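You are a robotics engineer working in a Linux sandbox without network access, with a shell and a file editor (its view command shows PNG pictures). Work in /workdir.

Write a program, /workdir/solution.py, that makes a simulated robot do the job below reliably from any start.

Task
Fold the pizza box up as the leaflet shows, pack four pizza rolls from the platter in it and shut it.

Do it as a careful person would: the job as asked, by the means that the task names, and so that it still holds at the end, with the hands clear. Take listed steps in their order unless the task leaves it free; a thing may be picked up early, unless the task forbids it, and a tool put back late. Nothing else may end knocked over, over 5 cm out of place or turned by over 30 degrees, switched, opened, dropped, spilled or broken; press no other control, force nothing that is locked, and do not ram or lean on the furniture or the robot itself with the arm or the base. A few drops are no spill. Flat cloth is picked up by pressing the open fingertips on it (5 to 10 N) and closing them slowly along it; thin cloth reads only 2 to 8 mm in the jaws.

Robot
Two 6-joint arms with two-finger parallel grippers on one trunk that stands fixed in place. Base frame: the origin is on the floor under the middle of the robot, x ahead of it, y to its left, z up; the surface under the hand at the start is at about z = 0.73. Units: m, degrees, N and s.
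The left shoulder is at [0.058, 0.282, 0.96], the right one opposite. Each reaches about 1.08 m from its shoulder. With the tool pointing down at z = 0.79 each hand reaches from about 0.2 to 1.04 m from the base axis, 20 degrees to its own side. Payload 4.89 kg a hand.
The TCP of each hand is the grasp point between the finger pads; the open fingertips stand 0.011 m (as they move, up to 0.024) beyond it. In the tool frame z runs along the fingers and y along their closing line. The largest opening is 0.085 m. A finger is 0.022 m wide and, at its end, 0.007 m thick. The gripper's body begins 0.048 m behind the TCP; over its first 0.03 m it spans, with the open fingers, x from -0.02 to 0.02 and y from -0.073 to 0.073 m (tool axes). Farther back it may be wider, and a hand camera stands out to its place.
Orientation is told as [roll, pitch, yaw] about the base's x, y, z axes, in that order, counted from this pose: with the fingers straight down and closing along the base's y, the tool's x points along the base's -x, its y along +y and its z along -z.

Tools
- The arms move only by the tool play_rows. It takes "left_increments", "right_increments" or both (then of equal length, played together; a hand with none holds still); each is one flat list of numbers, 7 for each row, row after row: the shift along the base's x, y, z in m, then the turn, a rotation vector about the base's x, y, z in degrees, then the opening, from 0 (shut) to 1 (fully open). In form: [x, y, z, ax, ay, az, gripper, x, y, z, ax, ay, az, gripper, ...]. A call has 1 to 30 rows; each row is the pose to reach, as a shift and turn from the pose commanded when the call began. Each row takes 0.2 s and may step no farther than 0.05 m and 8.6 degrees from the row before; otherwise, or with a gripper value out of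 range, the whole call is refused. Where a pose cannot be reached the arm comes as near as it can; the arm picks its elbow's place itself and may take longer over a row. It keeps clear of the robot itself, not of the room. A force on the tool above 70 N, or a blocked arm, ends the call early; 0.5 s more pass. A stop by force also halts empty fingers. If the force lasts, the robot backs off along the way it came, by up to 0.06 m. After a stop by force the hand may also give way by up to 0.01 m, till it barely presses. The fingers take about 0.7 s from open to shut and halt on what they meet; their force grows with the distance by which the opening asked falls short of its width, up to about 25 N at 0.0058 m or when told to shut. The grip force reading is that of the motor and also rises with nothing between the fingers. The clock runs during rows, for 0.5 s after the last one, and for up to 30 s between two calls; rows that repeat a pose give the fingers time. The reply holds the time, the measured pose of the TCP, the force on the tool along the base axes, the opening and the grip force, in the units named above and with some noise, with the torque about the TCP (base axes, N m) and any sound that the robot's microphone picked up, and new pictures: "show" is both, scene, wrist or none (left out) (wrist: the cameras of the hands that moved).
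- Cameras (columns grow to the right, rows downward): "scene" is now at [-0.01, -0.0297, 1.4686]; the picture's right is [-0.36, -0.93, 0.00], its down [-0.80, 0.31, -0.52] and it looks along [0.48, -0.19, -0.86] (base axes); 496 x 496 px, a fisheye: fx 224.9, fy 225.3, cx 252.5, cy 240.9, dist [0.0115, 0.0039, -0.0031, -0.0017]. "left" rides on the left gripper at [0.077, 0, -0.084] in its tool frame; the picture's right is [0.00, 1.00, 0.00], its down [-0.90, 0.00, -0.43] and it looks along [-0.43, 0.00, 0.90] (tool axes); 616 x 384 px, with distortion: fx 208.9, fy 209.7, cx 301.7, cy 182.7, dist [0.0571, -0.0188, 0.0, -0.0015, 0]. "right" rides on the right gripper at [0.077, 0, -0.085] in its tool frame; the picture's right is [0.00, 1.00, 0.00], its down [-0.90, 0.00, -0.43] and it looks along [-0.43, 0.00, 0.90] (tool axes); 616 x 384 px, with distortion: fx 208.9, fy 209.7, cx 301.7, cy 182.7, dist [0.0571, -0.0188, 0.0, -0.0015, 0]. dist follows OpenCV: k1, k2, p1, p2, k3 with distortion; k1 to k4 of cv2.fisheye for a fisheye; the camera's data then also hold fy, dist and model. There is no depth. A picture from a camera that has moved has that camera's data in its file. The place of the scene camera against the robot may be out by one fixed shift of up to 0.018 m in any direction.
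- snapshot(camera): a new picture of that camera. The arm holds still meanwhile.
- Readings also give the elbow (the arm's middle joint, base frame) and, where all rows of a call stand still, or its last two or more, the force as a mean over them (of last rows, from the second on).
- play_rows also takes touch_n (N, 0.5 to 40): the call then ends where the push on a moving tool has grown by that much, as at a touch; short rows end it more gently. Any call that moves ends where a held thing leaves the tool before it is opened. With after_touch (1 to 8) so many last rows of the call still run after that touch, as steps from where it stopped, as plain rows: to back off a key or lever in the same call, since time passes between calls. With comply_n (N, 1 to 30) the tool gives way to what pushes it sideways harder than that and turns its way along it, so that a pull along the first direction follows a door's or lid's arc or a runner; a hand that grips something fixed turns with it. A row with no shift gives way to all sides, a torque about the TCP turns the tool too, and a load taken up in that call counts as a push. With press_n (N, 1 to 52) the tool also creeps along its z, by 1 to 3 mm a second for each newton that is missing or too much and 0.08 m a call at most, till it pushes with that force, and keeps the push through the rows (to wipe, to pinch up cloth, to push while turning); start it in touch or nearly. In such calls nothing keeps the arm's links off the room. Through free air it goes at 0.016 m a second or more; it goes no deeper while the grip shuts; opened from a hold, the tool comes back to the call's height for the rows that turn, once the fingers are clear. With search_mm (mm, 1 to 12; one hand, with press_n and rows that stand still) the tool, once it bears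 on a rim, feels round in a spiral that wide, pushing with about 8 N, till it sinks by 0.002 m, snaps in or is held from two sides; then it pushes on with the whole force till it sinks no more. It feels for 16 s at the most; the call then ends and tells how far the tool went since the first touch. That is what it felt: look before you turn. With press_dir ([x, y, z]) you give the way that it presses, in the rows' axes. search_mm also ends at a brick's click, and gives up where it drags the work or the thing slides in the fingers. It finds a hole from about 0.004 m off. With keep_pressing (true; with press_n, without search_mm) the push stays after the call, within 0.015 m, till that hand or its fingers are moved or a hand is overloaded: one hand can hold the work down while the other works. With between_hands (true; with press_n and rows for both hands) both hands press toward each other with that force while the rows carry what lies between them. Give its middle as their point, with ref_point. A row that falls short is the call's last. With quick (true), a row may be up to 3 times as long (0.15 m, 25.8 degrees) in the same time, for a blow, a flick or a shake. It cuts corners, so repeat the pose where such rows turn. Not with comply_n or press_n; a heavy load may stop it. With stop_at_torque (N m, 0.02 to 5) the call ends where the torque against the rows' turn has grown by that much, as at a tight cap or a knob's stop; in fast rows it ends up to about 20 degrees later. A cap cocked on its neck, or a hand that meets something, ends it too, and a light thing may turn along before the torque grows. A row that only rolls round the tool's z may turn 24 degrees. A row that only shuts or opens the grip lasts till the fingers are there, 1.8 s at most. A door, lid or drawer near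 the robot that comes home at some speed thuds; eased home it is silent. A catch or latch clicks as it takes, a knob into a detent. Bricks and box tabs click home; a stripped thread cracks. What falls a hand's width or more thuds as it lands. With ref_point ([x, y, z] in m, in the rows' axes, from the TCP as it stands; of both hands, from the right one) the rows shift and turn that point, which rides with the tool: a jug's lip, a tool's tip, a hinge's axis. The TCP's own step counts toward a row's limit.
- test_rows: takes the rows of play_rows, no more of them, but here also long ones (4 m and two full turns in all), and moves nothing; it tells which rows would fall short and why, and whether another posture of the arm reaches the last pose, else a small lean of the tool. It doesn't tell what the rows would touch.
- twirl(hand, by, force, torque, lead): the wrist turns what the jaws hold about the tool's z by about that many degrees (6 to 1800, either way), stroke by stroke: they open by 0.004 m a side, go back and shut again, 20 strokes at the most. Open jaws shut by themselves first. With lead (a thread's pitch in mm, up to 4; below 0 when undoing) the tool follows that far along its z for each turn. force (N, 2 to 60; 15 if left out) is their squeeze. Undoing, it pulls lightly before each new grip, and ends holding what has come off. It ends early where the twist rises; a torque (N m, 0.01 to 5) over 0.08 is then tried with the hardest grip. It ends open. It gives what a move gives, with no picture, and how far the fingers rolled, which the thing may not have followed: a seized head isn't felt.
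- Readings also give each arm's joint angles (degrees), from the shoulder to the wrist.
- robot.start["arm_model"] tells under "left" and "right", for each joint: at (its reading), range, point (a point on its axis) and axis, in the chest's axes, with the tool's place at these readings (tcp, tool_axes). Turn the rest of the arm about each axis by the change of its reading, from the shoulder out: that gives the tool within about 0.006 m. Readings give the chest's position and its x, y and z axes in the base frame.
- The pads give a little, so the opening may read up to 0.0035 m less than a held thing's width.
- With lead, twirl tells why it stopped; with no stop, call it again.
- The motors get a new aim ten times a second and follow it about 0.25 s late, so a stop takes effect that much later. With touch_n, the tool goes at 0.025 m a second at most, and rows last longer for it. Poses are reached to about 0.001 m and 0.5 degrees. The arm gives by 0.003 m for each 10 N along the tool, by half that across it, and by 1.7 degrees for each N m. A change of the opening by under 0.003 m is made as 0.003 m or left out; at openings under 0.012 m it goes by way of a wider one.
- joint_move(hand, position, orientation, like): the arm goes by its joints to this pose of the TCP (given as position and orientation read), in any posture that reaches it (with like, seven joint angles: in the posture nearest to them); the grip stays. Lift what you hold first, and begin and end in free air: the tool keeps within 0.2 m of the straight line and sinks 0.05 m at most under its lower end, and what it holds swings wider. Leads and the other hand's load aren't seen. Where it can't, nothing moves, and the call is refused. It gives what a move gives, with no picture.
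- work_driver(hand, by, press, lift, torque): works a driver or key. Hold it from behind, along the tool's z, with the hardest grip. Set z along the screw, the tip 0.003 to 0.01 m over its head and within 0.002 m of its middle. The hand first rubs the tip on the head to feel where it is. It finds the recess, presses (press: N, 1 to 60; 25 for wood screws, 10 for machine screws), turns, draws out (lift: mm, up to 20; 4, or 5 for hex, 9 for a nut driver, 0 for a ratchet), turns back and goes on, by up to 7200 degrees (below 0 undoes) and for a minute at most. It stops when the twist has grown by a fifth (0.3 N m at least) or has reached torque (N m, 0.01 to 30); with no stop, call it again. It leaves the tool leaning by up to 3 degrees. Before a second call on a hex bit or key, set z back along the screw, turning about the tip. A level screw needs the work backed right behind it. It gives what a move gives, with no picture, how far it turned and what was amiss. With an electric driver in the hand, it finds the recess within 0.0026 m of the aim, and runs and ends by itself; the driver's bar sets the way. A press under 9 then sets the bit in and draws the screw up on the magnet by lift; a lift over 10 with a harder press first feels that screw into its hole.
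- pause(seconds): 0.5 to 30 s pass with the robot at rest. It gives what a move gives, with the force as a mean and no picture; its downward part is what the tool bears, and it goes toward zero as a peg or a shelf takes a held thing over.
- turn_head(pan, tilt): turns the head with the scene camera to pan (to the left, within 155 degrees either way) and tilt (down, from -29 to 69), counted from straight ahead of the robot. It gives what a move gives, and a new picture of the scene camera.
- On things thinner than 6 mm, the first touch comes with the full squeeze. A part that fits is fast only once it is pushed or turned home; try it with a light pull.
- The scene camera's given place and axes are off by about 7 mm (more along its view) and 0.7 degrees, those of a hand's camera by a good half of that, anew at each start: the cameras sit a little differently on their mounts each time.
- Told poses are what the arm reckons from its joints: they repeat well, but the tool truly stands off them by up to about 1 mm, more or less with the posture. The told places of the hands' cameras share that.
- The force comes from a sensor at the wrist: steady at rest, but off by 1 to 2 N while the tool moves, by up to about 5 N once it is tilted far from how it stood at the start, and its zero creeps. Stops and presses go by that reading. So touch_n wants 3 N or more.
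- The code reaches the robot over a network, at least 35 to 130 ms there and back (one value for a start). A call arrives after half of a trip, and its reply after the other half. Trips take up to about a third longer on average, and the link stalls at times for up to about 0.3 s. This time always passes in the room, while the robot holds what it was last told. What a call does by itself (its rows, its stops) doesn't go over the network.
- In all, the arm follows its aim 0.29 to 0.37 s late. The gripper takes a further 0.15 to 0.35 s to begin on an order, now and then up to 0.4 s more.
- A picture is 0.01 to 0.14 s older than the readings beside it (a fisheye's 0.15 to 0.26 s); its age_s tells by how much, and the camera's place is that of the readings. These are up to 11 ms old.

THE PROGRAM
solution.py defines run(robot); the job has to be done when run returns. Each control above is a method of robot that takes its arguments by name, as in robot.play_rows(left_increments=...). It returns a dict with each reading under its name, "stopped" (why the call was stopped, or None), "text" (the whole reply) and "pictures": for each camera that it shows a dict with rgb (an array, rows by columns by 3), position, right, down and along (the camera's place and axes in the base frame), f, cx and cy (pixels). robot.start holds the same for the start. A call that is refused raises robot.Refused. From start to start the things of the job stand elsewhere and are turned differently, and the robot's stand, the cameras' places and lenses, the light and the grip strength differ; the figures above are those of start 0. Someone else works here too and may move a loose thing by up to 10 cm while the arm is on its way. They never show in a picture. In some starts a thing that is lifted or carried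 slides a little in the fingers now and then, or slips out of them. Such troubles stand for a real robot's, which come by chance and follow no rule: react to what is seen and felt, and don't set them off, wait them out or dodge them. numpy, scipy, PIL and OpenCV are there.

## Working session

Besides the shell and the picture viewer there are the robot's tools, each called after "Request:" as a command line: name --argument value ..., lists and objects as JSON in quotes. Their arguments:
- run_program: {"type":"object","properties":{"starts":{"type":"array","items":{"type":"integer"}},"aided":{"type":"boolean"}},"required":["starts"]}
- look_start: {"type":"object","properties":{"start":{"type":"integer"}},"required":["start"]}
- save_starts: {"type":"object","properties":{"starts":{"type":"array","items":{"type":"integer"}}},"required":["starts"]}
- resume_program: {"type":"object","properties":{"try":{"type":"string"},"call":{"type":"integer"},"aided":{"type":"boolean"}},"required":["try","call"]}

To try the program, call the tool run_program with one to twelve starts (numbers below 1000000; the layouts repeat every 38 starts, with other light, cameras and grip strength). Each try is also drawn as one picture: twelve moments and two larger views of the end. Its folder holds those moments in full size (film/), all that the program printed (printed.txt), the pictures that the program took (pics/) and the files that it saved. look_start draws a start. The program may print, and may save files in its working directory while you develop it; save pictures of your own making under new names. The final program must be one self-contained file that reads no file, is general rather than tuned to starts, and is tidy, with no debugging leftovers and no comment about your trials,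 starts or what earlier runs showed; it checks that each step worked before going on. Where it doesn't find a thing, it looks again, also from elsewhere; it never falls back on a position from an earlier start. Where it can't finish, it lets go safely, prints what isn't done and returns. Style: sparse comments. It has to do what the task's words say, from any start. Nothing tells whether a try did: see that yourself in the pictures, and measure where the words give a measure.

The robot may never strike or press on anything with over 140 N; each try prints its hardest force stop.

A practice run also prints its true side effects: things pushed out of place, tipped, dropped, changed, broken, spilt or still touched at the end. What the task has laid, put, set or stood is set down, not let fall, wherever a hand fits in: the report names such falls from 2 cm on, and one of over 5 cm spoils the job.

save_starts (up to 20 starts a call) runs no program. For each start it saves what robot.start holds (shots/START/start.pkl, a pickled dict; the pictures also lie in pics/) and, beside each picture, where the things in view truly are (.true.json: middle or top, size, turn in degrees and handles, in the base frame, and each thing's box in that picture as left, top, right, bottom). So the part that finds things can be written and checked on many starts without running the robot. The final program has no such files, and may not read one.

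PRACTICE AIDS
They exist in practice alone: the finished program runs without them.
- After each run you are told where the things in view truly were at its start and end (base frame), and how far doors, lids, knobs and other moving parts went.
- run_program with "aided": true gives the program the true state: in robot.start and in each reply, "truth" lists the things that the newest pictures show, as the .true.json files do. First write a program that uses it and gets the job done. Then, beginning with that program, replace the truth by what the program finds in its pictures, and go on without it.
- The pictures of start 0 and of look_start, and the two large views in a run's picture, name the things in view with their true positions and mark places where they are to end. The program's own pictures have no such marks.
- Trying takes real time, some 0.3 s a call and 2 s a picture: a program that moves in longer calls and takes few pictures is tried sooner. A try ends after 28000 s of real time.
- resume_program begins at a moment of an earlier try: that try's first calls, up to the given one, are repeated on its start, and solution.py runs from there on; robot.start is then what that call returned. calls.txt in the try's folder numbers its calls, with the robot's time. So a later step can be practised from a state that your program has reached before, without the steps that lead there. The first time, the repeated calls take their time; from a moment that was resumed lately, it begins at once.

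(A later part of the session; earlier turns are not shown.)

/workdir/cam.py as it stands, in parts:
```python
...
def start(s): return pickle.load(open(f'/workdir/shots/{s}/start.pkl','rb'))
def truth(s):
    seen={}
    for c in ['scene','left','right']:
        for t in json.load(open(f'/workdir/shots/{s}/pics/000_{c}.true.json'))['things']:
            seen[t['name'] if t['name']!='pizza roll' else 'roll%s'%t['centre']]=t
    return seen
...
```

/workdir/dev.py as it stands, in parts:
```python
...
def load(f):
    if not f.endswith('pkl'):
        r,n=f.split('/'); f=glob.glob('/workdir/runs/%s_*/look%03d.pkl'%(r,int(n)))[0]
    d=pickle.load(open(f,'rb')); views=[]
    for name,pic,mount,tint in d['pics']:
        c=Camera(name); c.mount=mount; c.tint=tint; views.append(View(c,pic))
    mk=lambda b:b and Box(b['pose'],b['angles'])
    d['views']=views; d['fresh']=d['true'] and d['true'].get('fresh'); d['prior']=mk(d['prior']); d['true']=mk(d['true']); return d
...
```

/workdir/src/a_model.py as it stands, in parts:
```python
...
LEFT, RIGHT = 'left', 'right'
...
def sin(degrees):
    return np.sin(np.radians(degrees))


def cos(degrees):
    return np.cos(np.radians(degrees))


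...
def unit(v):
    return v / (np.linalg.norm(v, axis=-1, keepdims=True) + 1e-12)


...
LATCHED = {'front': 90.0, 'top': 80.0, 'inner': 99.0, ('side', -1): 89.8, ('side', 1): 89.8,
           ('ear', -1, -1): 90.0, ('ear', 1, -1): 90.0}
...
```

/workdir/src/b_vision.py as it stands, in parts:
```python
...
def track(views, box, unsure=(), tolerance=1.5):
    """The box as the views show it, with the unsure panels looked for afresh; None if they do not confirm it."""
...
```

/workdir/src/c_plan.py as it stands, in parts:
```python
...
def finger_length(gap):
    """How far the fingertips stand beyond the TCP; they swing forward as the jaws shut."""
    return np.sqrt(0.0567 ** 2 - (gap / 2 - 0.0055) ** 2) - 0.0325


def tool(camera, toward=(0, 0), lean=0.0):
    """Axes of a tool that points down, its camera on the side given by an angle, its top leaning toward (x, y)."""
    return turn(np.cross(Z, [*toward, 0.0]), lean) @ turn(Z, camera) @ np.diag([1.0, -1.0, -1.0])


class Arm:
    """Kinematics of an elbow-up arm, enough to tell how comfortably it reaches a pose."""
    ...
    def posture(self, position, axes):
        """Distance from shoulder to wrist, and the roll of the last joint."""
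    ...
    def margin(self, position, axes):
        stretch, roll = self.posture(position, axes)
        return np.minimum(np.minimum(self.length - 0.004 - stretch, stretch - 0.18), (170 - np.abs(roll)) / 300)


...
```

```bash
cd /workdir
sed -n 1,60p cam.py; python3 - <<'E'
from dev import *
for s in range(38):
    st=pickle.load(open('shots/%d/start.pkl'%s,'rb')); T=[]
    for f in glob.glob('shots/%d/pics/*.true.json'%s):
        j=json.load(open(f)); T+= j if isinstance(j,list) else j.get('things',[])
    rolls=[]
    for x in T:
        if x['name']=='pizza roll' and all(np.hypot(*np.subtract(x['centre'][:2],q[:2]))>.02 for q in rolls): rolls.append(x['centre'])
    arm=Arm(st,LEFT); out=[]
    for c in rolls:
        d=(np.array(c)-arm.base)[:2]; h=np.degrees(np.arctan2(d[1],d[0]))
        for t in range(0,70,2):
            ax=tool(h+180,-unit(d),t); p=np.array([c[0],c[1],.742])-ax[:,2]*finger_length(.05)
            if arm.margin(p,ax)>.004: break
        out.append((round(np.linalg.norm(d),2),t))
    print(s,sorted(out),end=' | ' if s%2==0 else '\n')
print(vars(arm))
E
```

```text
import numpy as np, cv2, pickle, json
def project(p, P):
    P=np.atleast_2d(P)-np.array(p['position'])
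    X=np.stack([P@np.array(p['right']),P@np.array(p['down']),P@np.array(p['along'])],-1)
    d=np.array(p['dist'])
    if p['model']=='fisheye':
        r=np.hypot(X[...,0],X[...,1])+1e-12; th=np.arctan2(r,X[...,2])
        t=th*(1+d[0]*th**2+d[1]*th**4+d[2]*th**6+d[3]*th**8)
        x=X[...,0]*t/r; y=X[...,1]*t/r
    else:
        z=np.maximum(X[...,2],1e-6); a=X[...,0]/z; b=X[...,1]/z; r2=np.minimum(a*a+b*b,4.0)
        k=1+d[0]*r2+d[1]*r2**2+d[4]*r2**3
        x=a*k+2*d[2]*a*b+d[3]*(r2+2*a*a); y=b*k+d[2]*(r2+2*b*b)+2*d[3]*a*b
    return np.stack([p['cx']+p['f']*x,p['cy']+p['fy']*y],-1)
def ortho(p,c,yaw,w,h,res,z=0.733):
    a=np.radians(yaw); u=np.array([np.cos(a),np.sin(a),0]); v=np.array([-np.sin(a),np.cos(a),0])
    X,Y=np.meshgrid((np.arange(int(w/res))-int(w/res)/2)*res,-(np.arange(int(h/res))-int(h/res)/2)*res)
    P=np.array([c[0],c[1],z])+X[...,None]*u+Y[...,None]*v
    q=project(p,P).astype(np.float32)
    return cv2.remap(p['rgb'],q[...,0],q[...,1],cv2.INTER_CUBIC)
def start(s): return pickle.load(open(f'/workdir/shots/{s}/start.pkl','rb'))
def truth(s):
    seen={}
    for c in ['scene','left','right']:
        for t in json.load(open(f'/workdir/shots/{s}/pics/000_{c}.true.json'))['things']:
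            seen[t['name'] if t['name']!='pizza roll' else 'roll%s'%t['centre']]=t
    return seen
def load(path):
    from PIL import Image
    p=json.load(open(path.replace('.png','.json'))); p['rgb']=np.array(Image.open(path).convert('RGB')); return p
0 [(np.float64(0.87), 0), (np.float64(0.91), 0), (np.float64(0.96), 10), (np.float64(1.0), 18)] | 1 [(np.float64(0.45), 0), (np.float64(0.49), 0), (np.float64(0.54), 0), (np.float64(0.57), 0)]
2 [(np.float64(0.86), 0), (np.float64(0.88), 0), (np.float64(0.94), 6), (np.float64(0.97), 12)] | 3 [(np.float64(0.79), 0), (np.float64(0.84), 0), (np.float64(0.87), 0), (np.float64(0.91), 0)]
4 [(np.float64(0.95), 8), (np.float64(0.97), 12), (np.float64(1.04), 34), (np.float64(1.06), 40)] | 5 [(np.float64(0.44), 0), (np.float64(0.49), 0), (np.float64(0.51), 0), (np.float64(0.56), 0)]
6 [(np.float64(0.9), 0), (np.float64(0.91), 0), (np.float64(0.99), 16), (np.float64(1.0), 22)] | 7 [(np.float64(0.85), 0), (np.float64(0.88), 0), (np.float64(0.93), 4), (np.float64(0.96), 10)]
8 [(np.float64(0.83), 0), (np.float64(0.83), 0), (np.float64(0.92), 2), (np.float64(0.93), 2)] | 9 [(np.float64(0.88), 0), (np.float64(0.92), 2), (np.float64(0.96), 12), (np.float64(1.0), 20)]
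10 [(np.float64(0.86), 0), (np.float64(0.91), 0), (np.float64(0.94), 6), (np.float64(0.98), 16)] | 11 [(np.float64(0.8), 0), (np.float64(0.85), 0), (np.float64(0.89), 0), (np.float64(0.92), 2)]
12 [(np.float64(0.48), 0), (np.float64(0.51), 0), (np.float64(0.57), 0), (np.float64(0.59), 0)] | 13 [(np.float64(0.88), 0), (np.float64(0.9), 0), (np.float64(0.97), 12), (np.float64(0.99), 18)]
14 [(np.float64(0.89), 0), (np.float64(0.9), 0), (np.float64(0.98), 14), (np.float64(0.99), 18)] | 15 [(np.float64(0.76), 0), (np.float64(0.81), 0), (np.float64(0.83), 0), (np.float64(0.88), 0)]
16 [(np.float64(0.88), 0), (np.float64(0.92), 2), (np.float64(0.97), 12), (np.float64(1.0), 20)] | 17 [(np.float64(0.77), 0), (np.float64(0.83), 0), (np.float64(0.83), 0), (np.float64(0.89), 0)]
18 [(np.float64(0.96), 10), (np.float64(1.0), 20), (np.float64(1.04), 32), (np.float64(1.08), 58)] | 19 [(np.float64(0.88), 0), (np.float64(0.9), 0), (np.float64(0.97), 12), (np.float64(0.99), 16)]
20 [(np.float64(0.9), 0), (np.float64(0.93), 4), (np.float64(0.98), 16), (np.float64(1.01), 24)] | 21 [(np.float64(0.77), 0), (np.float64(0.79), 0), (np.float64(0.85), 0), (np.float64(0.87), 0)]
22 [(np.float64(0.47), 0), (np.float64(0.51), 0), (np.float64(0.55), 0), (np.float64(0.59), 0)] | 23 [(np.float64(0.84), 0), (np.float64(0.88), 0), (np.float64(0.92), 2), (np.float64(0.96), 10)]
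24 [(np.float64(0.43), 0), (np.float64(0.47), 0), (np.float64(0.52), 0), (np.float64(0.55), 0)] | 25 [(np.float64(0.82), 0), (np.float64(0.84), 0), (np.float64(0.91), 0), (np.float64(0.93), 4)]
26 [(np.float64(0.93), 4), (np.float64(0.96), 10), (np.float64(1.02), 24), (np.float64(1.04), 32)] | 27 [(np.float64(0.9), 0), (np.float64(0.94), 6), (np.float64(0.99), 16), (np.float64(1.02), 26)]
28 [(np.float64(0.92), 2), (np.float64(0.96), 12), (np.float64(1.0), 20), (np.float64(1.04), 34)] | 29 [(np.float64(0.84), 0), (np.float64(0.88), 0), (np.float64(0.92), 2), (np.float64(0.96), 10)]
30 [(np.float64(0.85), 0), (np.float64(0.91), 0), (np.float64(0.92), 2), (np.float64(0.97), 14)] | 31 [(np.float64(0.95), 8), (np.float64(0.97), 12), (np.float64(1.04), 32), (np.float64(1.06), 38)]
32 [(np.float64(0.44), 0), (np.float64(0.49), 0), (np.float64(0.52), 0), (np.float64(0.56), 0)] | 33 [(np.float64(0.42), 0), (np.float64(0.44), 0), (np.float64(0.5), 0), (np.float64(0.52), 0)]
34 [(np.float64(0.52), 0), (np.float64(0.55), 0), (np.float64(0.61), 0), (np.float64(0.63), 0)] | 35 [(np.float64(0.92), 2), (np.float64(0.96), 10), (np.float64(1.01), 22), (np.float64(1.04), 32)]
36 [(np.float64(0.82), 0), (np.float64(0.88), 0), (np.float64(0.88), 0), (np.float64(0.94), 6)] | 37 [(np.float64(0.92), 2), (np.float64(0.94), 6), (np.float64(1.01), 24), (np.float64(1.03), 30)]
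{'base': array([0.0601, 0.42  , 0.96  ]), 'offset': np.float64(0.13397391999999997), 'wrist': np.float64(0.10001284917449355), 'hand': np.float64(0.2420303), 'length': np.float64(0.816874896829761)}
```

```bash
cd /workdir && python3 - <<'E'
from dev import *
for s in (18,4,31,28,26,20):
    st=cam.start(s); T=cam.truth(s); rolls=[x['centre'] for k,x in T.items() if k.startswith('roll')]
    arm=Arm(st,LEFT)
    for c in sorted(rolls,key=lambda c:-np.hypot(*(np.array(c)-arm.base)[:2]))[:2]:
        d=(np.array(c)-arm.base)[:2]; h=np.degrees(np.arctan2(d[1],d[0])); out=[]
        for sign in (1,-1):
          for t in range(0,70,2):
            ok=[]
            for az in range(-40,41,2):
                cm=h+az+(180 if sign>0 else 0)
                ax=tool(cm,(sign*cos(cm),sign*sin(cm)),t); p=np.array([c[0],c[1],.745])-ax[:,2]*finger_length(.05)-np.r_[unit(d),0]*.004
                stq,roll=arm.posture(p,ax)
                if stq<arm.length-.004 and abs(roll)<171: ok.append((az,round(float(roll))))
            if ok: break
          out.append((t,ok[:3]))
        print(s,round(np.linalg.norm(d),3),'low',out[0],'high',out[1])
print([k for k in T if 'box' not in k], st['arm_model']['left']['range'])
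E
ls runs/041*/pics | sed -n '1,200p' | tr '\n' ' ' | cut -c1-1500
```

```text
18 1.079 low (46, [(-6, 11), (-4, 9), (-2, 8)]) high (46, [(-6, -169), (-4, -171)])
18 1.037 low (28, [(-8, 16), (-6, 14), (-4, 12)]) high (28, [(-8, -164), (-6, -166), (-4, -168)])
4 1.058 low (36, [(-12, 19), (-10, 17), (-8, 15)]) high (36, [(-12, -161), (-10, -163), (-8, -165)])
4 1.043 low (30, [(-10, 17), (-8, 15), (-6, 13)]) high (30, [(-10, -163), (-8, -165), (-6, -167)])
31 1.057 low (36, [(-14, 21), (-12, 19), (-10, 17)]) high (36, [(-14, -159), (-12, -161), (-10, -163)])
31 1.037 low (28, [(-10, 18), (-8, 16), (-6, 14)]) high (28, [(-10, -162), (-8, -164), (-6, -166)])
28 1.042 low (30, [(-12, 19), (-10, 17), (-8, 15)]) high (30, [(-12, -161), (-10, -163), (-8, -165)])
28 1.002 low (18, [(-8, 16), (-6, 14), (-4, 12)]) high (18, [(-8, -164), (-6, -166), (-4, -168)])
26 1.037 low (28, [(-10, 18), (-8, 16), (-6, 14)]) high (28, [(-10, -162), (-8, -164), (-6, -166)])
26 1.016 low (22, [(-14, 22), (-12, 20), (-10, 18)]) high (22, [(-14, -158), (-12, -160), (-10, -162)])
20 1.013 low (22, [(-18, 27), (-16, 24), (-14, 22)]) high (22, [(-18, -153), (-16, -156), (-14, -158)])
20 0.984 low (14, [(-20, 29), (-18, 27), (-16, 25)]) high (14, [(-20, -151), (-18, -153), (-16, -155)])
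['roll[0.974, 0.057, 0.745]', 'roll[0.958, 0.18, 0.745]', 'roll[0.904, 0.116, 0.745]', 'roll[1.028, 0.121, 0.745]'] [[-170.0, 170.0], [-95.0, 112.0], [0.0, 0.0], [2.0, 164.0], [-66.0, 273.0], [-170.0, 170.0], [-175.0, 175.0]]
141_right.json 141_right.png 143_left.json 143_left.png 144_left.json 144_left.png 145_left.json 145_left.png 147_left.json 147_left.png 148_left.json 148_left.png 149_left.json 149_left.png 150_left.json 150_left.png 151_left.json 151_left.png 152_left.json 152_left.png 153_left.json 153_left.png 155_left.json 155_left.png 156_left.json 156_left.png 157_right.json 157_right.png 161_left.json 161_left.png 162_right.json 162_right.png 166_left.json 166_left.png 167_right.json 167_right.png 169_right.json 169_right.png 170_right.json 170_right.png 171_right.json 171_right.png 172_right.json 172_right.png 173_right.json 173_right.png 175_right.json 175_right.png 176_right.json 176_right.png 177_right.json 177_right.png 179_right.json 179_right.png 180_right.json 180_right.png 181_right.json 181_right.png 183_right.json 183_right.png 184_right.json 184_right.png 185_right.json 185_right.png 186_right.json 186_right.png 190_left.json 190_left.png 191_right.json 191_right.png 195_left.json 195_left.png 196_right.json 196_right.png 197_right.json 197_right.png 198_left.json 198_left.png 199_right.json 199_right.png 205_left.json 205_left.png 206_right.json 206_right.png 217_left.json 217_left.png 218_right.json 218_right.png 229_left.json 229_left.png 230_right.json 230_right.png 234_left.json 234_left.png 235_right.json 235_right.png 238_left.json 238_left.png 239_right.json 239_right.png 240_left.json 240_left.png 241_right.json 241_right.png 243_right.json 243_right.png 244_right
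```

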